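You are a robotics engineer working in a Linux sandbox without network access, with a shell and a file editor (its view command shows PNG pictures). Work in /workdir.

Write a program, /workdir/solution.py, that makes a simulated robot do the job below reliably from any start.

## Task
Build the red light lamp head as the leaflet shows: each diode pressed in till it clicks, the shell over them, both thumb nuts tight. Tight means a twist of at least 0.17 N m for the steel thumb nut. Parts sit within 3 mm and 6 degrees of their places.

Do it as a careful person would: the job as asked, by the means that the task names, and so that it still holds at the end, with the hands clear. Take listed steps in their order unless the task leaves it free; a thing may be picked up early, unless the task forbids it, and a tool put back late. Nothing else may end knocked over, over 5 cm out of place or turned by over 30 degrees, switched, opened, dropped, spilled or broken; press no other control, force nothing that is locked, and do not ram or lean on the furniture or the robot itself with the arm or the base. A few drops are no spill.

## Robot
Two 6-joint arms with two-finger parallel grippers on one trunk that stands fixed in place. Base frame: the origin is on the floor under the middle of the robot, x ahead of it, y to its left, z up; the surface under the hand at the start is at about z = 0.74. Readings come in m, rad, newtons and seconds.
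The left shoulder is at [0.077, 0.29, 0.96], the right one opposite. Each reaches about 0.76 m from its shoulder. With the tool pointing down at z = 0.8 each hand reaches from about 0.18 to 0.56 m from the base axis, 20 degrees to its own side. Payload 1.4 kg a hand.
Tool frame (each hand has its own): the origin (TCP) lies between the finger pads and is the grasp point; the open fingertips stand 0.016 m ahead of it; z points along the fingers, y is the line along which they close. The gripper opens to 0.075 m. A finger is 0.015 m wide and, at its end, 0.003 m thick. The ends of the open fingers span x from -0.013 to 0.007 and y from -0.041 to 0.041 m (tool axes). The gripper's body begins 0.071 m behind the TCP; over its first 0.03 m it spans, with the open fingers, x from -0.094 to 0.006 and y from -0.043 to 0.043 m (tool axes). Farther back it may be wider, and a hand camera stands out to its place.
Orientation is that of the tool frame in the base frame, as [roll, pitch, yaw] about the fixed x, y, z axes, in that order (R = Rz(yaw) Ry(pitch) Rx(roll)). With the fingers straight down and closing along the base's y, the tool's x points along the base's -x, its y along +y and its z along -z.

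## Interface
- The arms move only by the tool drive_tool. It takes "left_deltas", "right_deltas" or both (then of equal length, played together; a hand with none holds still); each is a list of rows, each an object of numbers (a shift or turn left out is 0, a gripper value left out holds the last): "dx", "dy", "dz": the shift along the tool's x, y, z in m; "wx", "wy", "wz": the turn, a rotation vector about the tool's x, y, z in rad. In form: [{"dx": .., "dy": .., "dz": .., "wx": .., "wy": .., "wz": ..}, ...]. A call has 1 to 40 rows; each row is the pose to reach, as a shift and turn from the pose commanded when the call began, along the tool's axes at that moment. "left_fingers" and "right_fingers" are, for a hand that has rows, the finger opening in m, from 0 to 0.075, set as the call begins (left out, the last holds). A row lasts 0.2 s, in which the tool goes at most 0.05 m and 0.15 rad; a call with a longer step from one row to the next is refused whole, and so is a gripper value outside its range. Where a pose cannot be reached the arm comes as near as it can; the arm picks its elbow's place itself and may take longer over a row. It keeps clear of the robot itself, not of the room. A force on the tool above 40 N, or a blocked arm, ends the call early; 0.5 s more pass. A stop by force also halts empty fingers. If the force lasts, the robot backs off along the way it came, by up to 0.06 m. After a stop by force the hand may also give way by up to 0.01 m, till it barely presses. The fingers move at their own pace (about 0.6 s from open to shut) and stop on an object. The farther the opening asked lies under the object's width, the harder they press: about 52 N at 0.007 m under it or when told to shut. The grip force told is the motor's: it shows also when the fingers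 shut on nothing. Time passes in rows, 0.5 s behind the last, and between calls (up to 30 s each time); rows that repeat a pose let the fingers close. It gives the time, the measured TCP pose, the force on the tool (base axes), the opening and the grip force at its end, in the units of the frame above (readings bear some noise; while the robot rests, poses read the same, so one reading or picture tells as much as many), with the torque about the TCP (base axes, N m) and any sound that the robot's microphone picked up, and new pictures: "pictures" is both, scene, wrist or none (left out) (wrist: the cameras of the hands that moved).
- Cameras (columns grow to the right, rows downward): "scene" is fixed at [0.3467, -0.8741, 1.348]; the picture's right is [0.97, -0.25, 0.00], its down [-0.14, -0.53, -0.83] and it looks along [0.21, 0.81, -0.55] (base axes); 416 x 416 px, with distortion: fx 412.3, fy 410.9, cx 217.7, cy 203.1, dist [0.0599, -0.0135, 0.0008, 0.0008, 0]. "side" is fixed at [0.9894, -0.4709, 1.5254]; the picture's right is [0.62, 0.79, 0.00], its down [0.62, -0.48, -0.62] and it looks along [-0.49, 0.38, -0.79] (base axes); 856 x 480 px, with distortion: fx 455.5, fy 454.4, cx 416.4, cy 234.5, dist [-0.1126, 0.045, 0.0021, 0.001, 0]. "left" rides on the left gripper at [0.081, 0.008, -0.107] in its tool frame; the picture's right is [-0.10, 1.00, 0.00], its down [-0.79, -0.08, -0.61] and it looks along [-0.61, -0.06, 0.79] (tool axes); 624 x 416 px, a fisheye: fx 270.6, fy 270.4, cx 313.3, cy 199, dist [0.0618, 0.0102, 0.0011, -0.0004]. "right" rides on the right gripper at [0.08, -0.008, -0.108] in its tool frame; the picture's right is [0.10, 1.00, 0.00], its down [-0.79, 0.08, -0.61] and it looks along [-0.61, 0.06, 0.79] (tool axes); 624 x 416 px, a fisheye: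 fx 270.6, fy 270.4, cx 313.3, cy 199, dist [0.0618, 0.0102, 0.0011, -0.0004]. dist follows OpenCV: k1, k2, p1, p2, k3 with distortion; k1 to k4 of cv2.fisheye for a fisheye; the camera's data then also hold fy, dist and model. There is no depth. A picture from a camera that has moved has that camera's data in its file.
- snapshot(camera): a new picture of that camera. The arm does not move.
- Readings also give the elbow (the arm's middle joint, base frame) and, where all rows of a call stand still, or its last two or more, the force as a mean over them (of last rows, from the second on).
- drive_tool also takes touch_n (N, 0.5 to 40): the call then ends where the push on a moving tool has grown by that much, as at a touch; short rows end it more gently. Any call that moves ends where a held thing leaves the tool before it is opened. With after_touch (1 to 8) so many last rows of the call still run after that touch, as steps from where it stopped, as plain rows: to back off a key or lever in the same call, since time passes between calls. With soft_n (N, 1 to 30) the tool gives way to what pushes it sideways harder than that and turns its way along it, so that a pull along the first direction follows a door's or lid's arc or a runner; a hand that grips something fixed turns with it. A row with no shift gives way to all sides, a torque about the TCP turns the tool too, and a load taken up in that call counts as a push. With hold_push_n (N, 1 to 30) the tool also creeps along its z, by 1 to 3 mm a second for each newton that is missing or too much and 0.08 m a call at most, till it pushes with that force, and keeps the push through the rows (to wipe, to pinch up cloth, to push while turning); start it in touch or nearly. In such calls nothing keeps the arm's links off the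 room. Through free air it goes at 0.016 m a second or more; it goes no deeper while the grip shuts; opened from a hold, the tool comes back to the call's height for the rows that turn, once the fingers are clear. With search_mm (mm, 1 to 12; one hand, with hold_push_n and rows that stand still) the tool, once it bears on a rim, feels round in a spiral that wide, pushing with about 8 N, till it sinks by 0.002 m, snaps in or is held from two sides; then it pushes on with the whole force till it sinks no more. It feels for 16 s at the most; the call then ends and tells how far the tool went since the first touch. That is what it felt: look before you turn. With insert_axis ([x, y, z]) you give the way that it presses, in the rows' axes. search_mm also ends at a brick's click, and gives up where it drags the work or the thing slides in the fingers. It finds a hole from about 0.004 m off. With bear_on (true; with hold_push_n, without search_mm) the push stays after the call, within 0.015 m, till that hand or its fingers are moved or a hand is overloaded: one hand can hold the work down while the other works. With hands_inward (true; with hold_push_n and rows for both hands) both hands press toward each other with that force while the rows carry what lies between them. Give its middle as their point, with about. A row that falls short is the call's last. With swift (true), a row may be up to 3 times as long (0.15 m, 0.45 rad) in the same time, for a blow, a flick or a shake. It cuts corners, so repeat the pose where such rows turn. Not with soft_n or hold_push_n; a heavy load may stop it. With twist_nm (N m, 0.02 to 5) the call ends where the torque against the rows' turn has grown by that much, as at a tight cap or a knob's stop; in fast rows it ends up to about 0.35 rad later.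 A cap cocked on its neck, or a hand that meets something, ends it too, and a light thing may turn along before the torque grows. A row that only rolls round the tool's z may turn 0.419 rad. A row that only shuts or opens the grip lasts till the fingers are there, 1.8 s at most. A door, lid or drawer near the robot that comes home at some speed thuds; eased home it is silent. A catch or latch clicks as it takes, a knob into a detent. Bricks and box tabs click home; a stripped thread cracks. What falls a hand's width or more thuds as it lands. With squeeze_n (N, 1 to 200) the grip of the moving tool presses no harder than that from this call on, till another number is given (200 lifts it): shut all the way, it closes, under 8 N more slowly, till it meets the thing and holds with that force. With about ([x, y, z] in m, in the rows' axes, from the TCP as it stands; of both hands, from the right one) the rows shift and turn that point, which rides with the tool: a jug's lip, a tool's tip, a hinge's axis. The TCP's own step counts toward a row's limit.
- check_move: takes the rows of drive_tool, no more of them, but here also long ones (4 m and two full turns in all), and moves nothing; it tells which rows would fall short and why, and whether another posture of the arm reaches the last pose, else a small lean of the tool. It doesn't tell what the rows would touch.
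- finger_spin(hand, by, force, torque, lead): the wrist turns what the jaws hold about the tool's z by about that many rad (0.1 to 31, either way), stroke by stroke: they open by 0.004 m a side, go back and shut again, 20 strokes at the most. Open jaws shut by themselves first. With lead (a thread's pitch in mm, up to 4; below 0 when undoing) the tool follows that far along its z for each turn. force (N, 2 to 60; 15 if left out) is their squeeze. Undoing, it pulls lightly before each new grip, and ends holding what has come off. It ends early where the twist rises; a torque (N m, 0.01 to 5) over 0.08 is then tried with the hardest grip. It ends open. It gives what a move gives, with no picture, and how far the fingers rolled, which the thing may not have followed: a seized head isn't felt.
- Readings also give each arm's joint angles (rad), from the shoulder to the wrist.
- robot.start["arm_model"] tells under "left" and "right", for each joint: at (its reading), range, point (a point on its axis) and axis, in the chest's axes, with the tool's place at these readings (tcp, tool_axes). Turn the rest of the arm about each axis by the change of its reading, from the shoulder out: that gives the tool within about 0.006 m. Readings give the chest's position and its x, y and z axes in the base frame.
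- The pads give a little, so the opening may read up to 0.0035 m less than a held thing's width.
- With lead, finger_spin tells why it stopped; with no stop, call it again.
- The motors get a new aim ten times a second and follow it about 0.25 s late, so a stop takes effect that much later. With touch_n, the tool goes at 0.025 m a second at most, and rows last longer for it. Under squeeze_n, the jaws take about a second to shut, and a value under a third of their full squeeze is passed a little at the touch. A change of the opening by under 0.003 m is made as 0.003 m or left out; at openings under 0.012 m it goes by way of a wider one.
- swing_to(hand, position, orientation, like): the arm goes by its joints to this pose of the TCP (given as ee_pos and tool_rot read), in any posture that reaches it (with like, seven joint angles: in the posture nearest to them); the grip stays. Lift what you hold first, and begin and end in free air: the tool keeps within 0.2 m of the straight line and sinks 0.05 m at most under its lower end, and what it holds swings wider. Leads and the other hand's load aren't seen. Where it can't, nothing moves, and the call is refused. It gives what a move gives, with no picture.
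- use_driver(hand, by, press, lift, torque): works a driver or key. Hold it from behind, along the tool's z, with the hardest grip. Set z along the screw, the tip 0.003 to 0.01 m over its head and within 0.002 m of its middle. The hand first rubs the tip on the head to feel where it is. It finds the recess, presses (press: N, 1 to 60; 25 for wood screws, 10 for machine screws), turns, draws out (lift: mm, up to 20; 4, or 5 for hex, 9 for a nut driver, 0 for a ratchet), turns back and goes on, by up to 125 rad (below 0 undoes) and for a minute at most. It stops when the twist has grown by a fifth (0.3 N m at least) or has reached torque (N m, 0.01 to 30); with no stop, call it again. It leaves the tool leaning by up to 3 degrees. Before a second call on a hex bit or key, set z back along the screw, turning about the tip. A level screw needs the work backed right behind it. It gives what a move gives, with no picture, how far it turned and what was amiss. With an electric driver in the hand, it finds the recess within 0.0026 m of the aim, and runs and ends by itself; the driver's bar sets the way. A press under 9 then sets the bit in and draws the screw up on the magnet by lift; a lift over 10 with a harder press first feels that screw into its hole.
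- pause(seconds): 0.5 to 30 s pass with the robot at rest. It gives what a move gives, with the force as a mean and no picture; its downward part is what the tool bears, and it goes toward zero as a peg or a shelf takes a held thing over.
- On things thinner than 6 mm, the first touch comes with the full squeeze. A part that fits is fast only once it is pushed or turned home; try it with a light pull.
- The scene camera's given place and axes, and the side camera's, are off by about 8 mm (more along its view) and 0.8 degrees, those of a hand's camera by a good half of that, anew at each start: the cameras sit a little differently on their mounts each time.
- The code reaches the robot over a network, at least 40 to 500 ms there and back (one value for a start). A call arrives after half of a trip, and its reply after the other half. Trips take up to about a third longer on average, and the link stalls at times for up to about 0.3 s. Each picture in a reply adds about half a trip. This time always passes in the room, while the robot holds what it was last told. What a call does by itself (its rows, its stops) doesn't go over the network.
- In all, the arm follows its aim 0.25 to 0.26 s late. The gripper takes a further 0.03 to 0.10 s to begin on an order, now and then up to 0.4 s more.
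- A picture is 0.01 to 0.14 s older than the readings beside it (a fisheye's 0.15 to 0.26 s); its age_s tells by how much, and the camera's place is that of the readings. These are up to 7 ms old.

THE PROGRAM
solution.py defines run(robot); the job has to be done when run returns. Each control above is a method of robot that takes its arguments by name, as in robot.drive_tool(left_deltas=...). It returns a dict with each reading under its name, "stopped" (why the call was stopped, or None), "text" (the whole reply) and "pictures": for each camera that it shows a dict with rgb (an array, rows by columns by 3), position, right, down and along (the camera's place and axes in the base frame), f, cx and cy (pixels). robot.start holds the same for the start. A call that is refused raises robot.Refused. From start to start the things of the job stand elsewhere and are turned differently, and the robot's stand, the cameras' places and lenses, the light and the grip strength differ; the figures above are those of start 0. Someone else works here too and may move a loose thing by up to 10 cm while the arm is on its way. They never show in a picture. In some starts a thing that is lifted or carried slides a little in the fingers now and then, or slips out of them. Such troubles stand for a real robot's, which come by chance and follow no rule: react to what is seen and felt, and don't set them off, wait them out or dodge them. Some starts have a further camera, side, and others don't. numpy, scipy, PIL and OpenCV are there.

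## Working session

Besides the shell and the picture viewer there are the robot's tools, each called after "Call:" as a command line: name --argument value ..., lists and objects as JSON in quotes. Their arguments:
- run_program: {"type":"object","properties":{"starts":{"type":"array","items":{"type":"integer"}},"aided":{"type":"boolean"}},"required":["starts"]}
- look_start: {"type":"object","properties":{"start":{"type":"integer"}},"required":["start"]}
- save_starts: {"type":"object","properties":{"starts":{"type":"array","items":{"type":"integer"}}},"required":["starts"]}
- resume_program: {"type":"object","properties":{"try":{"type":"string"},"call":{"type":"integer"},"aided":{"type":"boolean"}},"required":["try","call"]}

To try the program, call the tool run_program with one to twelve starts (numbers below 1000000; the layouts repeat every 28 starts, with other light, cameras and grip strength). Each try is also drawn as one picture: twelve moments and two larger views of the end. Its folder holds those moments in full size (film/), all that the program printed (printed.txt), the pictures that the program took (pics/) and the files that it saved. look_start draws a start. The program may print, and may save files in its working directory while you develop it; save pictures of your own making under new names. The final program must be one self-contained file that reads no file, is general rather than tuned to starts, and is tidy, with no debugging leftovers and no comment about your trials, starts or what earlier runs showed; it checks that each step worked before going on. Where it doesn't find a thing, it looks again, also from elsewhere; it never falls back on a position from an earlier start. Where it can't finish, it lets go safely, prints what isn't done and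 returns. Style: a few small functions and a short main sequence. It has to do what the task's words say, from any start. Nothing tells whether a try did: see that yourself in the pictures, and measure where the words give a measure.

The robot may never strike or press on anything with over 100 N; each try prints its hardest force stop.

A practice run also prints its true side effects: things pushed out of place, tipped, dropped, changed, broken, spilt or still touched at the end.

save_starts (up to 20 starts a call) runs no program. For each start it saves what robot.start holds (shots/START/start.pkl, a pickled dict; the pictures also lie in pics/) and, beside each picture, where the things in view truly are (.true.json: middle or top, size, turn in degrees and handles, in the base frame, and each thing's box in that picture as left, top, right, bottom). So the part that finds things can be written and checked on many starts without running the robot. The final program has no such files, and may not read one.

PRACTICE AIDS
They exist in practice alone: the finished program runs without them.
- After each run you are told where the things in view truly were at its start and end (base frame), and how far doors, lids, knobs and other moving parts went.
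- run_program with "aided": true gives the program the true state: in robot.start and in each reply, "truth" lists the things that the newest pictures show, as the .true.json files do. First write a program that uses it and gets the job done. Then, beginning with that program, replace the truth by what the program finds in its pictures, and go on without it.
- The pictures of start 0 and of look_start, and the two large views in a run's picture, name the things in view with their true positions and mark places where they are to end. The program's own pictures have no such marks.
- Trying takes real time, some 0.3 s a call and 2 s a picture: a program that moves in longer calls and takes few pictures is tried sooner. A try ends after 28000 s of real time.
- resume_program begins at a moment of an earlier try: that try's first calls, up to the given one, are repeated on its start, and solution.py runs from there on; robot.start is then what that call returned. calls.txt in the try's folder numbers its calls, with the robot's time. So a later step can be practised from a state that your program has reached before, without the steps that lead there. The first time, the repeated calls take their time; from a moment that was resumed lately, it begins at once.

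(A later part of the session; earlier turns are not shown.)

```bash
cd /workdir/dev && wc -l *.py && cat b.sh && cat geom.py cam.py room.py
```

```text
    4 a1.py
   25 a2.py
   33 a3.py
   13 a4.py
   20 a5.py
   27 a6.py
   15 a7.py
  141 arm.py
   72 calib.py
   88 cam.py
  153 diodes.py
   99 diodev.py
   65 fit.py
   98 geom.py
  165 handle.py
   17 ld.py
   28 main.py
  161 model.py
   15 mont.py
   73 partsv.py
   72 room.py
   99 sinkv.py
   20 x1.py
   42 xlog.py
   19 xs0.py
 1564 total
cd /workdir/dev; ./mk.sh geom.py cam.py sinkv.py room.py fit.py diodev.py partsv.py model.py arm.py calib.py handle.py diodes.py $EXTRA $([ -z "$FINAL" ] && echo xlog.py) ${1:-main.py}
"""Builds the red light lamp head: diodes into the heat sink, the shell over them, both thumb nuts tight."""
import cv2
import numpy as np
from scipy.spatial.transform import Rotation

rad = np.radians
UP, MM, TABLE = np.array([0., 0., 1.]), 0.001, 0.74


class Stuck(Exception):
    """The job cannot go on."""


# ---------------------------------------------------------------- poses and fitting

def norm(v):
    return np.linalg.norm(v, axis=-1)


def unit(v):
    return np.asarray(v) / (norm(v)[..., None] + 1e-12)


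def rot(v):
    v = np.asarray(v, float)
    return cv2.Rodrigues(v)[0] if v.ndim == 1 else Rotation.from_rotvec(v).as_matrix()


def pose(p=(0, 0, 0), R=np.eye(3)):
    T = np.zeros(np.broadcast_shapes(np.shape(p)[:-1], R.shape[:-2]) + (4, 4))
    T[..., :3, :3], T[..., :3, 3], T[..., 3, 3] = R, p, 1
    return T


def inv(T):
    return np.linalg.inv(T)


def apply(T, P):
    """Points carried by one pose, or by each of many."""
    return np.asarray(P) @ np.swapaxes(T[..., :3, :3], -1, -2) + (T[:3, 3] if T.ndim == 2 else T[:, None, :3, 3])


def shifted(T, v):
    return pose(T[..., :3, 3] + v, T[..., :3, :3])


def twist(x):
    return pose(x[:3], rot(x[3:6]))


def untwist(T):
    return np.r_[T[:3, 3], Rotation.from_matrix(T[:3, :3]).as_rotvec()]


def turn(angle):
    return rot(np.multiply.outer(angle, UP))


def facing(heading, tilt=0.):
    """Tool axes with the camera behind the fingers along the heading; a tilt swings the fingers ahead."""
    return turn(heading) @ rot(np.multiply.outer(tilt, [0, -1, 0])) @ np.diag([-1., 1, -1])


def on_table(x, y, yaw=0.):
    return pose(np.stack([x, y, np.full_like(x, TABLE, float)], -1), turn(yaw))


def yaw_of(T):
    return np.arctan2(T[..., 1, 0], T[..., 0, 0])


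def grid(*values):
    """All combinations of the values, as one flat array for each."""
    return [a.ravel() for a in np.meshgrid(*values, indexing='ij')]


def circle(count, radius=1., z=0.):
    a = np.linspace(0, 2 * np.pi, count, endpoint=False)
    return np.stack([radius * np.cos(a), radius * np.sin(a), np.full(count, z)], -1)


def peak(values):
    """Index of the largest value along the last axis, refined between samples."""
    k = np.clip(values.argmax(-1), 1, values.shape[-1] - 2)
    a, b, c = (np.take_along_axis(values, (k + d)[..., None], -1)[..., 0] for d in (-1, 0, 1))
    return k + np.clip(0.5 * (a - c) / np.minimum(a - 2 * b + c, -1e-9), -1, 1)


def gauss_newton(miss, x, steps, soft):
    """Least squares from x; misses beyond soft count less. Gives the solution, the misses and their slopes."""
    x = np.array(x, float)
    for _ in range(steps):
        r = miss(x)
        w = 1 / np.sqrt(1 + (r / soft) ** 2)
        J = np.stack([(miss(x + 1e-5 * e) - r) / 1e-5 for e in np.eye(len(x))], -1) * w[:, None]
        x -= np.linalg.lstsq(J, r * w, rcond=None)[0]
    return x, miss(x), J
from geom import *

# ---------------------------------------------------------------- pictures

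class View:
    """A picture with its lens, the camera's pose T, and the pixels that the robot's own hand leaves free."""

    def __init__(self, pic):
        self.rgb = np.asarray(pic['rgb'], np.float32)
        self.free = np.ones(self.rgb.shape[:2], np.float32)
        self.f, self.c = np.array([pic['f'], pic['fy']]), np.array([pic['cx'], pic['cy']])
        self.dist, self.fisheye = np.asarray(pic['dist'], float), pic['model'] == 'fisheye'
        axes = np.array([pic['right'], pic['down'], pic['along']]).T
        self.T = pose(pic['position'], Rotation.from_matrix(axes).as_matrix())

    @property
    def eye(self):
        return self.T[:3, 3]

    def lens(self, P):
        """Pixels of points given in the camera's frame."""
        k = self.dist
        if self.fisheye:
            r = norm(P[..., :2]) + 1e-12
            t = np.arctan2(r, P[..., 2])
            s = t * t
            xy = P[..., :2] * (t * (1 + s * (k[0] + s * (k[1] + s * (k[2] + s * k[3])))) / r)[..., None]
        else:
            x, y = np.moveaxis(np.clip(P[..., :2] / np.maximum(P[..., 2:], 1e-3), -1.5, 1.5), -1, 0)
            s = x * x + y * y
            g = 1 + s * (k[0] + s * (k[1] + s * k[4])) + 2 * k[2] * y + 2 * k[3] * x
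            xy = np.stack([x * g + k[3] * s, y * g + k[2] * s], -1)
        return xy * self.f + self.c

    def pixels(self, P):
        return self.lens((P - self.eye) @ self.T[:3, :3])

    def sample(self, uv, image=None):
        """Values of the picture, or of an image of its size, at these pixels."""
        image = self.rgb if image is None else image
        flat = np.asarray(uv, np.float32).reshape(-1, uv.shape[-2], 2)
        return cv2.remap(image, flat, None, cv2.INTER_LINEAR).reshape(uv.shape[:-1] + image.shape[2:])

    def shows(self, uv):
        return self.sample(uv, self.free) > 0.99

    def map(self, P):
        """The colours at points of the room, and which of them are in view."""
        uv = self.pixels(P)
        return self.sample(uv), self.shows(uv)

    def hide(self, outlines):
        """Marks the dark corners, and what lies within outlines given in the camera's frame, as not in view."""
        self.free = cv2.circle(self.free * 0, tuple(map(int, self.c)), 290, 1, -1)
        for P in outlines:
            P = np.concatenate([np.linspace(a, b, 8) for a, b in zip(P, np.roll(P, -1, 0))])
            cv2.fillPoly(self.free, [self.lens(P).round().astype(np.int32)], 0)
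        self.free = cv2.erode(self.free, np.ones((7, 7)))


def plane(frame, z, half, step):
    """A grid of points at the height z of a frame."""
    X, Y = np.meshgrid(*(np.arange(-round(h / step), round(h / step) + 1) * step for h in half))
    return apply(frame, np.stack([X, Y, np.full_like(X, z)], -1))


def mean_map(views, P, feature):
    """A feature of the pictures at a grid of points, as the mean over the views that show each."""
    maps = [view.map(P) for view in views]
    return (sum(feature(rgb) * seen for rgb, seen in maps) / (sum(seen for _, seen in maps) + 0.01)).astype(np.float32)


def find_rectangle(views, feature, half, z, around, reach):
    """How well and where a rectangle at the height z shows as a patch of a feature, within reach of a place."""
    step, margin, best = 4 * MM, 0.02, (-np.inf, 0, 0, 0)
    P = plane(on_table(*around), z, np.add(reach, 0.12), step)
    image = mean_map(views, P, feature)
    for yaw in rad(np.arange(-90, 90, 3)):
        beyond = (abs(plane(pose(R=turn(-yaw)), 0, [norm(half + margin)] * 2, step)[..., :2]) - half).max(-1)
        inner, outer = beyond < 0, abs(beyond - margin / 2) < margin / 2
        score = cv2.filter2D(image, -1, inner / inner.sum() - 0.7 * outer / outer.sum(), borderType=cv2.BORDER_CONSTANT)
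        best = max(best, (score.max(), *P.reshape(-1, 3)[score.argmax(), :2], yaw))
    return best[0], on_table(*best[1:])


def nearer_twin(T, like):
    """Of a pose and the same turned half round, the one that lies more like another."""
    return T if T[:3, 0] @ like[:3, 0] > 0 else T @ pose(R=turn(np.pi))
from sinkv import *

# ---------------------------------------------------------------- the things and the hand as solids

# Each solid in mm: middle along x, half length, half width, corner radius, foot, top, wall (0: full).
SOLIDS = {'sink': [(0, 95, 28, 0, 0, 27.5, 0), (-78, 5, 5, 5, 0, 54, 0), (78, 5, 5, 5, 0, 54, 0)],
          'tray': [(0, 110, 65, 14, 0, 12.5, 2.5), (0, 110, 65, 14, 0, 4, 0), (0, 89, 43, 0, 0, 13, 0)],
          'dish': [(0, 115, 85, 14, 0, 12, 2.5), (0, 115, 85, 14, 0, 4, 0)],
          'shell': [(0, 95, 28, 0, -7, 7, 0)],
          'nut': [(0, 12.3, 12.3, 12.3, -7, 7, 0)],
          'diode': [(0, 8, 8, 8, -5.5, 12, 0), (0, 3.5, 3.5, 3.5, -12.5, 0, 0)]}
LEAFLET_X, TRUNK_X = 0.67, 0.12
TIP, OPEN = 0.016, 0.075
# A finger's sections in mm: z, where it ends toward -x, and its thickness. Toward +x it ends at FINGER_BACK.
FINGER = np.array([(16, -4.7, 2.7), (13, -7.4, 3.2), (9, -11, 4), (4, -15.6, 4.8), (-2, -21, 6), (-8, -26.5, 7),
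                   (-20, -37, 15), (-34, -50, 26), (-55, -70, 30)]) * MM
FINGER_BACK = 0.0065
BODY = np.array([(x, s * y, z) for x, y, z in [(-93, 45, -53), (-50, 45, -55), (-94, 45, -100), (88, 25, -88), (110, 25, -125)]
                 for s in (-1, 0, 1)]) * MM


def finger_points(opening):
    return np.array([(x, s * (opening / 2 + y), z) for z, end, thick in FINGER for x in np.linspace(end, FINGER_BACK, 5)
                     for y in (0, thick) for s in (-1, 1)])


def hand_points(opening):
    return np.r_[finger_points(opening), BODY]


def hand_outlines(opening):
    """The outlines of the fingers and of the gripper's body as the hand's camera sees them."""
    finger = np.array([(FINGER_BACK, thick, z) for z, _, thick in FINGER] + [(end, 0, z) for z, end, _ in FINGER[::-1]]
                      + [(FINGER_BACK, 0, TIP)]) + [0, opening / 2, 0]
    return [finger, finger * [1, -1, 1], np.array([(6.5, -75, -52), (6.5, 75, -52), (6.5, 75, -140), (6.5, -75, -140)]) * MM]


class Thing:
    def __init__(self, kind, T, colour=None):
        self.kind, self.T, self.colour, self.tries = kind, T, colour, 0

    @property
    def at(self):
        return self.T[:3, 3]

    def distance(self, P):
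        x, y, z = (apply(inv(self.T), P) / MM).T
        nearest = np.inf
        for middle, length, width, radius, foot, top, wall in SOLIDS[self.kind]:
            a, b = abs(x - middle) - length + radius, abs(y) - width + radius
            a = np.hypot(np.maximum(a, 0), np.maximum(b, 0)) + np.minimum(np.maximum(a, b), 0) - radius
            a, b = abs(a + wall / 2) - wall / 2 if wall else a, np.maximum(z - top, foot - z)
            nearest = np.minimum(nearest, np.hypot(np.maximum(a, 0), np.maximum(b, 0)) + np.minimum(np.maximum(a, b), 0))
        return nearest * MM

    def corners(self, count=24):
        """Points round the foot and the top of its solids, in its own frame."""
        around = circle(count) @ turn(np.pi / count)
        return np.concatenate([np.sign(around) * [length - radius, width - radius, 0] + around * radius + [middle, 0, z]
                               for middle, length, width, radius, foot, top, _ in SOLIDS[self.kind] for z in (foot, top)]) * MM


def clearance(things, poses, points, enough=0.03):
    """How near the points, carried by each of the poses, come to the table, the leaflet, the trunk and the things."""
    P = apply(poses, points)
    height = P[..., 2] - TABLE
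    gaps = np.minimum(height, np.minimum(LEAFLET_X + 0.25 * height - P[..., 0], P[..., 0] - TRUNK_X))
    for thing in things:
        low, high = (f(apply(thing.T, thing.corners(8)), 0) for f in (np.min, np.max))
        near = (P[..., 2] < high[2] + enough) & (abs(P[..., :2] - (low + high)[:2] / 2) < (high - low)[:2] / 2 + enough).all(-1)
        gaps[near] = np.minimum(gaps[near], thing.distance(P[near]))
    return np.minimum(gaps.min(-1), enough)
```

```bash
cd /workdir/dev && cat arm.py handle.py
```

```text
from model import *

# ---------------------------------------------------------------- moving and looking

class Arm:
    """One arm, moved and read in true poses, among the known things."""

    def __init__(self, robot, side, things):
        self.robot, self.side, self.things, self.model = robot, side, things, ArmModel(robot.start, side)
        self.chain, self.load = self.model.chain, np.zeros((0, 3))
        self.q = self.chain.solve(read_pose(robot.start, side))[0]
        self.note(robot.start)
        self.aim, self.adrift = self.read, False

    def note(self, reply):
        self.reply, self.read = reply, read_pose(reply, self.side)
        motors = self.chain.solve(self.read)[0]
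        self.q = np.clip(self.q, motors - self.model.PLAY, motors + self.model.PLAY)
        self.opening, self.force = reply[self.side + '_opening'], np.array(reply[self.side + '_ft_force'])
        trace(self, reply)  #dbg
        return reply

    @property
    def T(self):
        return self.model.tool(self.q)

    def drive(self, aims, fingers=None, pace=0.04, **options):
        """Sends poses in the motors' own terms, with further rows between those that lie far apart."""
        if fingers is not None:
            options[self.side + '_fingers'] = float(np.clip(fingers, 0, OPEN))
        way = []
        for start, goal in zip([self.aim] + aims, aims):
            step = untwist(inv(start) @ goal)
            n = int(max(norm(step[:3]) / pace, norm(step[3:]) / 0.135)) + 1
            way += [start @ twist(step * k / n) for k in range(1, n + 1)]
        for rows in (way[k:k + 40] for k in range(0, len(way), 40)):
            options[self.side + '_deltas'] = [dict(zip(('dx', 'dy', 'dz', 'wx', 'wy', 'wz'), untwist(inv(self.aim) @ T).tolist())) for T in rows]
            reply, self.aim = self.note(self.robot.drive_tool(**options)), rows[-1]
            if reply['stopped'] or 'hold_push_n' in options:
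                self.aim, self.adrift = self.read, True
                break
        return reply

    def move(self, T, pace=0.015, **options):
        """Goes straight to a pose."""
        return self.drive([self.chain.fk(self.model.joints(T))] * 2, pace=pace, **options)

    def rise(self, height, **options):
        return self.drive([shifted(self.aim, UP * height)] * 2, pace=0.008, **options)

    def travel(self, T, **options):
        """Goes by the joints to a pose in free air, in an arch that is high enough to pass the things."""
        if self.adrift:
            self.aim, self.adrift = self.read, False
        q0, q1, points = self.chain.solve(self.aim)[0], self.model.joints(T), np.r_[hand_points(self.opening), self.load]
        s = np.linspace(0, 1, 25)[:, None]
        for lift in (0, 0.05, 0.1, 0.16, 0.24, 0.34, 0.45):
            way = lambda s: q0 + (q1 - q0) * s - np.eye(6)[1] * lift * abs(np.sin(np.pi * s)) ** 0.7
            poses = np.array([self.model.tool(q) for q in way(s)])
            gaps = clearance(self.things, poses, points)
            if (gaps > np.minimum(0.024, np.minimum(gaps[0] + 0.08 * s, gaps[-1] + 0.08 * (1 - s)))[:, 0] - 0.002).all():
                break
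        steps = np.array([untwist(inv(a) @ b) for a, b in zip(poses, poses[1:])])
        rows = np.r_[0, np.cumsum(np.maximum(norm(steps[:, :3]) / 0.03, norm(steps[:, 3:]) / 0.12) + 0.01)]
        at = np.interp(np.linspace(0, rows[-1], int(rows[-1]) + 2), rows, s[:, 0])[1:-1, None]
        reply = self.drive([self.chain.fk(q) for q in [*way(at), q1, q1]], **options)
        if norm(self.T[:3, 3] - T[:3, 3]) > 0.006: say('   travel missed', (self.T[:3, 3] - T[:3, 3]) * 1e3, T[:3, 3] * 1e3, np.degrees(q1), lift)  #dbg
        return reply

    def settle(self, T, within=0.0007, tries=5):
        """Works off what the joints' friction leaves of the way to T."""
        for _ in range(tries):
            miss = T[:3, 3] - self.T[:3, 3]
            if norm(miss) < within:
                break
            self.drive([shifted(self.aim, 0.5 * np.clip(miss, -0.004, 0.004))])

    def grip(self, opening, **options):
        return self.drive([self.aim] * 3, opening, **options)

    def look(self):
        reply = self.robot.snapshot(camera=self.side)
        view = View(reply['pictures'][self.side])
        view.q, view.T = self.q, self.T @ self.model.mount()
        view.hide(apply(inv(self.model.mount()), P) for P in hand_outlines(self.opening))
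        trace_view(view, reply, self)  #dbg
        return view

    def park(self):
        self.travel(pose([0.2, 0.42 * self.chain.sign, 0.95], facing(0)), fingers=OPEN)

    def rate(self, poses, points, wanted, without=()):
        """A cost of each pose, for nearness to the joints' limits and for less than the wanted clearance."""
        room, cost = self.model.room(poses), np.full(len(poses), np.inf)
        reached = room > 0.03
        gaps = clearance([t for t in self.things if t not in without], poses[reached], points, wanted)
        cost[reached] = np.where(gaps > wanted / 8, 4 * (1 - gaps / wanted) ** 2, np.inf) + np.maximum(0.25 - room[reached], 0) * 4
        return cost

    def choose(self, poses, cost, further):
        """The index of the pose that costs least, or None; further rates some of them, given by their indices."""
        cost = cost + 0.12 * abs(self.chain.solve(poses)[0] - self.q).max(-1) + np.random.uniform(0, 0.1, len(poses))
        order = np.argsort(np.where(self.model.room(poses) > 0.03, cost, np.inf))
        best = np.inf, -1
        for some in (order[k:k + 300] for k in range(0, len(order), 300)):
            if cost[some[0]] >= best[0]:
                break
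            best = min(best, *zip(cost[some] + further(some), some))
        self.cost = best[0]  #dbg
        return best[1] if np.isfinite(best[0]) else None

    def look_at(self, points, earlier=(), near=0.15):
        """A picture that adds as much as may be to what the earlier ones show of the points, from about so near."""
        points, count = np.reshape(points, (-1, 3)), 2500
        heading, tilt, x, z = np.random.uniform([-np.pi, -0.5, -0.5, 0.85], [np.pi, 0.75, -0.1, 1.6], (count, 4)).T
        R, eye = facing(heading, tilt), self.model.mount()[:3, 3]
        sight = eye + unit(np.stack([x - 0.15, 0 * x, 1 + 0 * x], -1)) * (z * near)[:, None]
        poses = pose(points[np.random.randint(len(points), size=count)] - np.einsum('nij,nj->ni', R, sight), R)
        cameras, lens = poses @ self.model.mount(), self.model.lens
        lens.hide(apply(inv(self.model.mount()), P) for P in hand_outlines(OPEN + 0.002) + hand_outlines(OPEN - 0.025))
        away = cameras[:, None, :3, 3] - points
        gain = lens.shows(lens.lens(apply(inv(cameras), points))) * worth(away, near)
        for view in earlier:
            alike = np.clip(np.sum(unit(away) * unit(view.eye - points), -1), 0.5, 1)
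            gain *= 1 - view.shows(view.pixels(points)) * np.sqrt(worth(view.eye - points, near)) * 0.95 * alike
        k = self.choose(poses, 4 - 4 * gain.sum(1) / (gain.sum(1).max() + 1e-9), lambda k: self.rate(poses[k], hand_points(OPEN), 0.03))
        if k is None:
            raise Stuck('the hand finds no place to look from')
        self.travel(poses[k], fingers=OPEN)
        return self.look()

    def survey(self, points, count, near):
        views = []
        for _ in range(count):
            views.append(self.look_at(points, views, near))
        return views


def worth(away, near):
    """How good a look at a point is from a camera that lies so far away from it."""
    return np.minimum(near / norm(away), 1) ** 1.5 * np.clip((unit(away)[..., 2] - 0.4) * 4, 0, 1)
from calib import *
from partsv import *

# ---------------------------------------------------------------- taking and setting down

def of_kind(things, kind):
    return [t for t in things if t.kind == kind]


def renew(things, kinds, found, gone=lambda thing: True):
    """Puts what was found in the place of what was known of these kinds."""
    things[:] = [t for t in things if not (t.kind in kinds and gone(t))] + found


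def area(x0, x1, y0, y1):
    return np.stack(grid(np.arange(x0, x1, 0.04), np.arange(y0, y1, 0.04), [TABLE + 0.01]), -1)


def holds(arm, width):
    """Whether the fingers still close on something of about this width; if not, the hand counts as empty."""
    held = abs(arm.opening + 0.0012 - width) < 0.003
    arm.load = arm.load if held else arm.load[:0]
    return held


def lower(arm, T, touch):
    """Goes slowly to a pose, unless it touches before; gives the height that is left."""
    if not arm.move(T, pace=0.004, touch_n=touch)['stopped']:
        arm.settle(T, tries=3)
    return arm.T[2, 3] - T[2, 3]


def take(arm, thing, grasp, opening, width, squeeze, sighted):
    """Takes a thing so that it has the pose grasp in the hand; sighted gives its pose anew from a last picture.

    Gives the thing's pose in the lifted hand, or None.
    """
    arm.travel(shifted(thing.T @ inv(grasp), UP * 0.028), fingers=opening)
    seen = sighted(arm.look())
    if seen is None:
        say('   not there')  #dbg
        return None
    goal = seen @ inv(grasp)
    arm.move(shifted(goal, UP * 0.018))
    arm.settle(shifted(goal, UP * 0.018), 0.001, 3)
    left = lower(arm, goal, 5)
    say('   take: seen shift', (seen - thing.T)[:3, 3] * 1e3, 'miss', untwist(inv(goal) @ arm.T) * [1e3, 1e3, 1e3, 57, 57, 57], 'F', arm.force)  #dbg
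    if left < 0.003:
        grasp = pose((inv(arm.T) @ seen)[:3, 3] * [1, 0, 1], grasp[:3, :3])
        arm.grip(0, squeeze_n=squeeze)
        if holds(arm, width):
            arm.things.remove(thing)
            arm.rise(0.03)
            arm.load = apply(grasp, thing.corners(8))
            if holds(arm, width):
                return grasp
            arm.things.append(thing)
        say('   opening', arm.opening)  #dbg
        arm.grip(opening)
    arm.rise(0.03)


def set_down(arm, thing, grasp, goal, opening, width):
    """Lowers the held thing till it rests, with the hand at about the goal, and lets go."""
    arm.travel(shifted(goal, UP * 0.02))
    if not holds(arm, width):
        return False
    arm.move(shifted(goal, UP * 0.006), pace=0.008)
    arm.move(shifted(goal, UP * -0.008), pace=0.0015, touch_n=2)
    say('   down: miss', untwist(inv(goal) @ arm.T) * [1e3, 1e3, 1e3, 57, 57, 57], 'dz %.1f' % ((arm.T - goal)[2, 3] * 1e3), 'F', arm.force)  #dbg
    thing.T = arm.T @ grasp
    arm.grip(opening)
    arm.load = arm.load[:0]
    arm.things.append(thing)
    arm.rise(0.035)
    return True


# ---------------------------------------------------------------- step 2: look round, and draw the sink near to both hands

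def survey_diodes(arm, count=5):
    views = arm.survey(area(0.26, 0.66, -0.16, 0.34), count, 0.25)
    renew(arm.things, ('tray',), find_tray(views, 'tray', (0.51, 0.1)) or of_kind(arm.things, 'tray'))
    renew(arm.things, ('diode',), find_diodes(views, (0.43, 0.1), (0.25, 0.34), arm.things))
    say('survey', [(d.colour[0], *(d.at * 1e3).round().astype(int).tolist(), round(float(d.match), 2)) for d in of_kind(arm.things, 'diode')])  #dbg


def survey_parts(arm, with_shell):
    views = arm.survey(area(0.3, 0.66, -0.52, -0.05), 4, 0.25)
    renew(arm.things, ('dish',), find_tray(views, 'dish', (0.51, -0.35)) or of_kind(arm.things, 'dish'))
    if with_shell:
        renew(arm.things, ('shell',), find_shell(views, (0.48, -0.3)))
    renew(arm.things, ('nut',), find_nuts(views, (0.43, -0.28), (0.25, 0.3), arm.things))


def resight_sink(view, sink):
    """Brings the sink's place up to date, and gives its pose just as this view shows it, or None."""
    empty = [k for k in range(8) if k not in sink.filled]
    found = track_sink(view, sink.T, empty, (0.01, 0.01, 0.002, 0.004, 0.004, 0.05), 0)
    if found:
        sink.T = on_table(*found[0][:2, 3], yaw_of(found[0]))
        return pose(found[0][:3, 3], sink.T[:3, :3])


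def refind_sink(arm, sink):
    """Looks for the sink where it was and round about."""
    for _ in range(3):
        view = arm.look_at(apply(sink.T, SOCKETS), near=0.2)
        if resight_sink(view, sink) is not None:
            return
        score, S = find_rectangle([view], green, BOARD_HALF, BOARD_TOP, sink.at[:2], (0.1, 0.1))
        sink.T = nearer_twin(S, sink.T) if score > 0.35 else sink.T
    raise Stuck('the heat sink was lost from sight')


def long_grasps(height, depths):
    """Poses in the hand of the sink or the shell, held across its width at this height, and the tilt of each."""
    side, tilt, depth, along = grid((0, np.pi), rad(np.arange(-10, 41, 5)), depths, (-0.008, 0, 0.008))
    R = facing(side, tilt)
    return inv(pose(np.stack([along, 0 * along, height - depth], -1) - R @ [0, 0, TIP], R)), tilt, along


def bench_places(left, right, sink):
    """Places for the sink, with a cost for how well both hands work there."""
    x, y, yaw = grid(np.arange(0.25, 0.39, 0.02), np.arange(-0.17, 0.02, 0.02), rad(np.arange(-180, 180, 10)))
    places, cost = on_table(x, y, yaw), 8 * np.hypot(x - 0.31, y + 0.06) + np.sin(yaw - rad(40)) ** 2
    for arm, points in ((left, SOCKETS[[0, 1, 6, 7]]), (right, STUDS)):
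        for p in apply(places, points + UP * 0.02).swapaxes(0, 1):
            cost += 5 * np.maximum(0.45 - arm.model.room(pose(p, facing(np.arctan2(*(p - arm.chain.base).T[1::-1])))), 0)
    rim = plane(pose(), 0.008, (0.096, 0.032), 0.008).reshape(-1, 3) + UP * 0.03
    things = [Thing(t.kind, shifted(t.T, UP * 0.03)) for t in right.things if t is not sink]
    gaps = clearance(things, places, rim)
    return places, cost + np.where(gaps > 0.008, 3 * (1 - gaps / 0.03) ** 2, np.inf)


def draw_sink_near(left, right, sink):
    width = 2 * BOARD_HALF[1]
    for _ in range(5):
        refind_sink(right, sink)
        places, cost = bench_places(left, right, sink)
        good = np.argsort(cost)[:150]
        grasps, tilt, along = long_grasps(BOARD_TOP, (0.013, 0.018))
        poses = sink.T @ inv(grasps)
        onward = lambda k: [min(cost[good] - cost.min() + right.rate(places[good] @ inv(g), hand_points(OPEN)[::5], 0.004, [sink])) for g in grasps[k]]
        k = right.choose(poses, abs(tilt) + 40 * abs(along), lambda k: right.rate(poses[k], hand_points(OPEN), 0.005) + onward(k))
        grasp = None if k is None else take(right, sink, grasps[k], OPEN, width, 35, lambda view: resight_sink(view, sink))
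        if grasp is not None:
            poses = places @ inv(grasp)
            k = right.choose(poses, cost, lambda k: right.rate(poses[k], hand_points(OPEN), 0.004))
            if set_down(right, sink, grasp, right.T if k is None else poses[k], OPEN, width):
                sink.T = on_table(*sink.at[:2], yaw_of(sink.T))
                say('bench', sink.at * 1e3, np.degrees(yaw_of(sink.T)), right.cost)  #dbg
                return refind_sink(right, sink)
            sink.T = on_table(*right.T[:2, 3], yaw_of(right.T @ grasp))
            right.things.append(sink)
    raise Stuck('the heat sink could not be drawn near')


def refine_calibration(arms, sink, first):
    """Adds pictures of the sink at its new place to the calibration."""
    for arm, other in (arms, arms[::-1]):
        other.park()
        note_sightings(arm, sight_sink(arm, sink.T, 4), sink.T, 1, 0.008)
    sink.T = calibrate([arm.model for arm in arms], [first, sink.T])[1]
    say('recal', [(len(a.model.sightings), round(float(a.model.misses(a.model.x, [first, sink.T]).std()), 2)) for a in arms])  #dbg
```

```bash
cd /workdir/dev && cat diodes.py main.py xlog.py a7.py ld.py
```

```text
from handle import *

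# ---------------------------------------------------------------- step 3: the diodes

# The leaflet's pattern: the sockets of each colour, in the order in which they are filled.
PATTERN = {'red': (0, 3, 4, 7), 'black': (1, 2, 5, 6)}
STANDING = rad([-41, 53])


def diode_grasps():
    """Poses of a diode in the hand, with the hand's tilt at which it is upright, the width held, and a cost."""
    tilt, x, z = grid(rad(np.r_[-120:-55:10, -48:-35:2, -30:41:10, 44:55:3, 60:121:10]), np.arange(-6, 7, 3) * MM, np.arange(9, 18.1, 1.5) * MM)
    across = pose(np.stack([x, 0 * x, z], -1), facing(0 * tilt, tilt).swapaxes(1, 2)) @ pose(-UP * HEAD_MIDDLE)
    line = apply(across, np.outer(np.linspace(-5, 8, 14) * MM, UP))
    inside = np.min([TIP - line[..., 2], FINGER_BACK - line[..., 0], (line[..., 0] - FINGER[0, 1] + 0.91 * (TIP - line[..., 2])) * 0.74], 0)
    contact = np.clip(inside / MM / 4 + 0.55, 0, 1).sum(1)
    cost = 8 / (contact + 0.5) + np.where((tilt > STANDING[0]) & (tilt < STANDING[1]), 1.5 * (tilt != 0) + 0.5 * abs(tilt), 6 + 0.5 * abs(np.cos(tilt)))
    lengthwise = np.array([pose([x * MM, 0, z * MM], rot([s * np.pi / 2, 0, 0])) for x in (-2, 0, 2) for z in (11, 13) for s in (-1, 1)])
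    ones, some = np.ones(len(lengthwise)), contact > 1
    return np.r_[across[some], lengthwise], np.r_[tilt[some], ones * np.pi], np.r_[2 * RADIUS + 0 * tilt[some], ones * 2 * HALF_LENGTH], np.r_[cost[some], ones * 9]


def plan_grasp(arm, diode):
    """The best way to take a diode: its pose in the hand, the hand's tilt at which it is upright, the width, the opening."""
    grasps, tilt, width, cost = diode_grasps()
    k, spin, slack = grid(np.arange(len(grasps)), rad(np.arange(0, 360, 15)), (0.008, 0.014))
    spun = grasps[k] @ pose(R=turn(spin))
    poses = diode.T @ inv(spun)
    cost = cost[k] + 0.6 * (slack < 0.01) + 0.5 * abs(poses[:, 2, 1]) + np.random.uniform(0, max(diode.tries, 0), len(grasps))[k]
    cost[(poses[:, 2, 2] > -0.55) | (apply(poses, BODY)[..., 2].min(1) < TABLE + 0.001)] = np.inf

    def further(some):
        extra = np.zeros(len(some))
        for held, wide in set(zip(width[k[some]], slack[some])):
            these = (width[k[some]] == held) & (slack[some] == wide)
            points = np.r_[hand_points(held + wide), finger_points(held)[:80]]
            extra[these] = arm.rate(poses[some[these]], points, 0.003, [diode])
        return extra + np.where(clearance([t for t in arm.things if t is not diode], shifted(poses[some], UP * 0.012), points, 0.003) > 0.001, 0, np.inf)

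    best = arm.choose(poses, cost, further)
    if best is not None:
        say('   plan lean %.0f' % np.degrees(tilt[k[best]]), 'at', grasps[k[best]][:3, 3] * 1e3, 'w', width[k[best]], slack[best], 'tilt %.0f roll %.0f' % (np.degrees(np.arcsin(-poses[best][2, 0])), np.degrees(np.arcsin(poses[best][2, 1]))), 'cost %.1f of %.1f' % (cost[best], arm.cost))  #dbg
        return spun[best], tilt[k[best]], width[k[best]], width[k[best]] + slack[best]


def inspect(arm, diode):
    """Looks closely at a diode and its neighbours; gives it as it is found now, or None."""
    p, trays = diode.at, [t for t in of_kind(arm.things, 'tray') if t.distance(diode.at[None]) < 0.03]
    views = arm.survey(p + circle(5, 0.012), 3 if trays else 2, 0.15)
    for tray in trays:
        match, T, _ = fit_outline(views, PARTS['tray'], tray.T, ON_TABLE, (5, 3, 2))
        tray.T = T if match > 0.3 else tray.T
    near = lambda d: norm((d.at - p)[:2]) < 0.045
    found = [d for d in find_diodes(views, p[:2], (0.07, 0.07), arm.things) if near(d)]
    renew(arm.things, ('diode',), found, lambda d: near(d) or any(norm(d.at - f.at) < 0.012 for f in found))
    again = min((d for d in found if d.colour == diode.colour), key=lambda d: norm(d.at - p), default=None)
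    if again:
        again.tries = diode.tries
        check(views[-1], again)  #dbg
    return again


def next_diode(arm, sink, colour):
    """The loose diode of a colour that is to be taken next, freshly seen, or None."""
    loose = lambda: [d for d in of_kind(arm.things, 'diode') if d.colour == colour]
    if not loose() or min(d.tries for d in loose()) > 1:
        survey_diodes(arm)
    return inspect(arm, min(loose(), key=lambda d: 0.15 * d.tries + norm(d.at - sink.at))) if loose() else None


def stage(arm, sink, diode, grasp, tilt, width):
    """Stands the held diode on the free table, or else lays it there so that it can be taken at a slant."""
    x, y, heading, option = grid(np.arange(0.24, 0.47, 0.02), np.arange(0.02, 0.39, 0.02), rad(np.arange(-180, 180, 15)), range(4))
    spots, room = on_table(x, y, heading), np.concatenate([circle(12, 0.04, 0.012), circle(6, 0.02, 0.012)])
    unspun = grasp @ pose(R=turn(-yaw_of(inv(grasp)[:3, [1, 0]]) + np.pi / 2))
    cost = 3 * norm(spots[:, :3, 3] - sink.at)
    if STANDING[0] < tilt < STANDING[1]:
        lean = np.array([0, -0.02, -0.04, -0.06])[option] * np.sign(tilt)
        places, then = spots @ pose(UP * HALF_LENGTH, rot(np.outer(lean, [0, -1, 0]))), spots @ pose(UP * 0.027, facing(-heading - 0.5))
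        cost += 20 * abs(lean)
    else:
        places = spots @ pose(UP * RADIUS, rot([0, -np.pi / 2, 0]) @ turn(option * np.pi / 2))
        then = spots @ pose([-0.012, 0, 0.018], facing(0, rad(49)))
    poses = places @ inv(unspun)
    cost[poses[:, 2, 2] > -0.55] = np.inf
    points = hand_points(width + 0.014)
    further = lambda k: arm.rate(poses[k], points, 0.005) + arm.rate(shifted(then[k], UP * 0.004), points, 0.005) \
        + np.where(clearance(arm.things, spots[k], room) < 0.011, 10, 0) + 6 * np.maximum(0.45 - arm.model.room(then[k]), 0)
    k = arm.choose(poses, cost, further)
    if k is None:
        raise Stuck('no free place was found for a diode')
    say('   stage at', spots[k][:2, 3] * 1e3, 'heading %.0f option %d cost %.1f' % (np.degrees(heading[k]), option[k], arm.cost))  #dbg
    diode.tries = -2
    set_down(arm, diode, grasp, poses[k], width + 0.014, width)


def push(arm, force, **options):
    return arm.drive([arm.aim] * 5, hold_push_n=force, **options)['text']


def press_in(arm, sink, socket, diode, grasp):
    """Brings the upright diode in the hand over its socket and presses it in; tells whether it clicked."""
    seat = SOCKETS[socket] + UP * 0.0055
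    heading = yaw_of(sink.T) + np.arange(4) * np.pi / 2
    poses = pose(apply(sink.T, seat) - facing(heading) @ grasp[:3, 3], facing(heading))
    R = poses[arm.choose(poses, 0.5 * (np.arange(4) % 2 == 0), lambda k: np.maximum(0.6 - arm.model.room(poses[k]), 0) * 4), :3, :3]
    above = lambda S, height: pose(apply(S, seat) + UP * height - R @ grasp[:3, 3], R)
    arm.travel(above(sink.T, 0.038))
    arm.move(above(sink.T, 0.022))
    S = resight_sink(arm.look(), sink)
    if S is None or not holds(arm, 2 * RADIUS):
        say('   no sink' if S is None else '   lost')  #dbg
        return False
    arm.move(above(S, 0.012), pace=0.005)
    arm.settle(above(S, 0.012), 0.0005)
    check_hover(arm, sink, socket, above(S, 0.012))  #dbg
    heard = push(arm, 28, search_mm=4)
    say('   pressed', (arm.T - above(S, 0))[:3, 3] * 1e3, 'F', arm.force)  #dbg
    push(arm, 1.5)
    say('   eased', (arm.T - above(S, 0))[:3, 3] * 1e3, 'F', arm.force)  #dbg
    if 'snap' not in heard:
        arm.rise(0.03)
        return False
    arm.grip(0.026)
    arm.load = arm.load[:0]
    sink.filled[socket] = diode.colour
    arm.rise(0.04)
    return True


def fill_socket(arm, sink, socket, colour):
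    for _ in range(14):
        TAG[0] = 'd%d' % socket  #dbg
        diode = next_diode(arm, sink, colour)
        plan = diode and plan_grasp(arm, diode)
        if diode:
            diode.tries = max(diode.tries, 0) + 1
        if not plan:
            say('   no diode' if not diode else '   no plan')  #dbg
            continue
        grasp, tilt, width, opening = plan
        ready = tilt == 0 and diode.T[2, 2] > 0.999

        def sighted(view):
            match, T = align(view, head_parts(colour), diode.T)
            return T if match > 0.35 else None

        grasp = take(arm, diode, grasp, opening, width, 200, sighted)
        if grasp is not None and ready and press_in(arm, sink, socket, diode, grasp):
            return
        if grasp is not None and holds(arm, width):
            stage(arm, sink, diode, grasp, tilt, width)
    raise Stuck('a %s diode is not in its socket' % colour)
from diodes import *

# ---------------------------------------------------------------- the job

def run(robot):
    np.random.seed(0)
    sink = Thing('sink', on_table(0.48, -0.1))
    sink.filled, things = {}, [sink]
    left, right = Arm(robot, 'left', things), Arm(robot, 'right', things)
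    try:
        TAG[0] = 'cal'  #dbg
        calibrate_arms(robot, (right, left), sink)
        first = sink.T
        TAG[0] = 'survey'  #dbg
        survey_diodes(left)
        left.park()
        survey_parts(right, True)
        TAG[0] = 'sink'  #dbg
        draw_sink_near(left, right, sink)
        refine_calibration((right, left), sink, first)
        for colour, sockets in PATTERN.items():
            for socket in sockets:
                fill_socket(left, sink, socket, colour)
                say('DONE', socket, 'real %.0f' % (time.time() - T0))  #dbg
    except Stuck as reason:
        print('Not done:', reason)
    finally:  #dbg
        dump(S=sink.T, models=(left.model.x, right.model.x))  #dbg
import pickle, time
np.set_printoptions(precision=1, suppress=True, linewidth=200)
LOG, VIEWS, TAG, T0 = [], [], [''], time.time()


def say(*a):
    print(*a, file=open('notes.txt', 'a'))


def trace(arm, r):
    LOG.append(dict(side=arm.side, tag=TAG[0], aim=getattr(arm, 'aim', None), T=arm.T, q=arm.q, force=arm.force, opening=arm.opening, clock=r['clock']))
    extra = [l for l in r['text'].split('\n') if not l.startswith(('left', 'right', 'chest', 'clock', 'taken'))]
    if r['stopped'] or extra: say('   [t=%.1f %s]' % (r['clock'], TAG[0]), [l.split('; the commanded')[0] for l in extra])


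def trace_view(view, r, arm):
    view.truth, view.tag, view.n, view.tool, view.q, view.side, view.opening = r.get('truth'), TAG[0], len(VIEWS), arm.T, arm.q, arm.side, arm.opening
    view.clock = LOG[-1]['clock']
    VIEWS.append(view)


def dump(**kw):
    V = [dict(v.__dict__, rgb=v.rgb.astype(np.uint8), free=np.packbits(v.free > 0.5)) for v in VIEWS]
    pickle.dump((LOG, V, kw), open('log.pkl', 'wb'))


def nearest_truth(view, name, p):
    ts = [t for t in (view.truth or []) if t['name'].endswith(name)]
    return min(ts, key=lambda t: norm(np.array(t['centre']) - p)) if ts else None


def check(view, d):
    t = nearest_truth(view, 'diode', d.at)
    say('%s t=%.0f v%d %s' % (TAG[0], view.clock, view.n, d.colour), d.at * 1e3, 'tilt %.0f az %.0f m %.2f tries %d' % (np.degrees(np.arccos(d.T[2, 2])), np.degrees(np.arctan2(d.T[1, 2], d.T[0, 2])), d.match, d.tries), t and ('true', ((d.at - t['centre']) * 1e3).round(1).tolist(), t['tilt']) or '')


def check_hover(arm, sink, socket, goal):
    out = ['   hover miss', untwist(inv(goal) @ arm.T) * [1e3, 1e3, 1e3, 57, 57, 57]]
    if VIEWS[-1].truth:
        v = arm.look(); t, s = nearest_truth(v, 'diode', arm.T[:3, 3]), nearest_truth(v, 'sink', sink.at)
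        if t and s: out += ['true offset', (t['centre'] - apply(nearer_twin(on_table(*s['centre'][:2], rad(s['yaw'])), sink.T), SOCKETS[socket] + UP * 0.0055)) * 1e3, t['tilt']]
    say(*out)
# offline check of the planning code
from ld import *
import diodes; from diodes import *
diodes.say = print
class Rb: start = pickle.load(open('../shots/0/start.pkl', 'rb'))
import arm as A; A.trace = lambda *a: None
things = [Thing('tray', on_table(0.545, 0.05))]; sink = Thing('sink', on_table(0.31, -0.06, rad(40))); things.append(sink)
L = Arm(Rb, 'left', things)
def fake(arm, thing, grasp, goal, *a): print('   set', (goal @ grasp)[:3, 2:].T * [[100], [1000]], 'tool z', goal[:3, 2] * 100)
diodes.set_down = fake
for head, axis in [((.614, .027, .762), UP), ((.476, .073, .762), UP), ((.36, .2, .7555), UP), ((.46, .15, .748), (1, 0, 0)), ((.46, .15, .748), (-1, 0, 0)), ((.571, .135, .748), (0, 1, 0)), ((.526, -.004, .752), (1, 0, 0)), ((.539, -.005, .759), (0, -.57, .82))]:
    d = Thing('diode', diode_pose(np.array(head), unit(np.array(axis, float))), 'red'); things.append(d); t0 = time.time()
    print(head, axis); p = plan_grasp(L, d); things.remove(d); t1 = time.time()
    if p: stage(L, sink, d, *p[:3])
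    print('   %.1f %.1f s' % (t1 - t0, time.time() - t1))
import pickle, sys, glob, time
from cam import *
np.set_printoptions(precision=1, suppress=True, linewidth=200)
def load(run):
    LOG, V, kw = pickle.load(open('/workdir/runs/%s/log.pkl' % run, 'rb'))
    views = []
    for d in V:
        v = View.__new__(View); v.__dict__.update(d)
        v.rgb = v.rgb.astype(np.float32); v.free = np.unpackbits(v.free)[:v.rgb.size // 3].reshape(v.rgb.shape[:2]).astype(np.float32)
        views.append(v)
    return LOG, views, kw
def runs(prefix):
    return sorted((p.split('/')[-2] for p in glob.glob('/workdir/runs/%s*/log.pkl' % prefix)), key=lambda r: (r[:3], int(r.split('start')[1])))
def save(ims, cols, name='m'):
    ims = [np.clip(i, 0, 255).astype(np.uint8) for i in ims]
    ims += [ims[0] * 0] * (-len(ims) % cols)
    cv2.imwrite('/workdir/v/%s.png' % name, np.vstack([np.hstack(ims[i:i + cols]) for i in range(0, len(ims), cols)])[..., ::-1])
```

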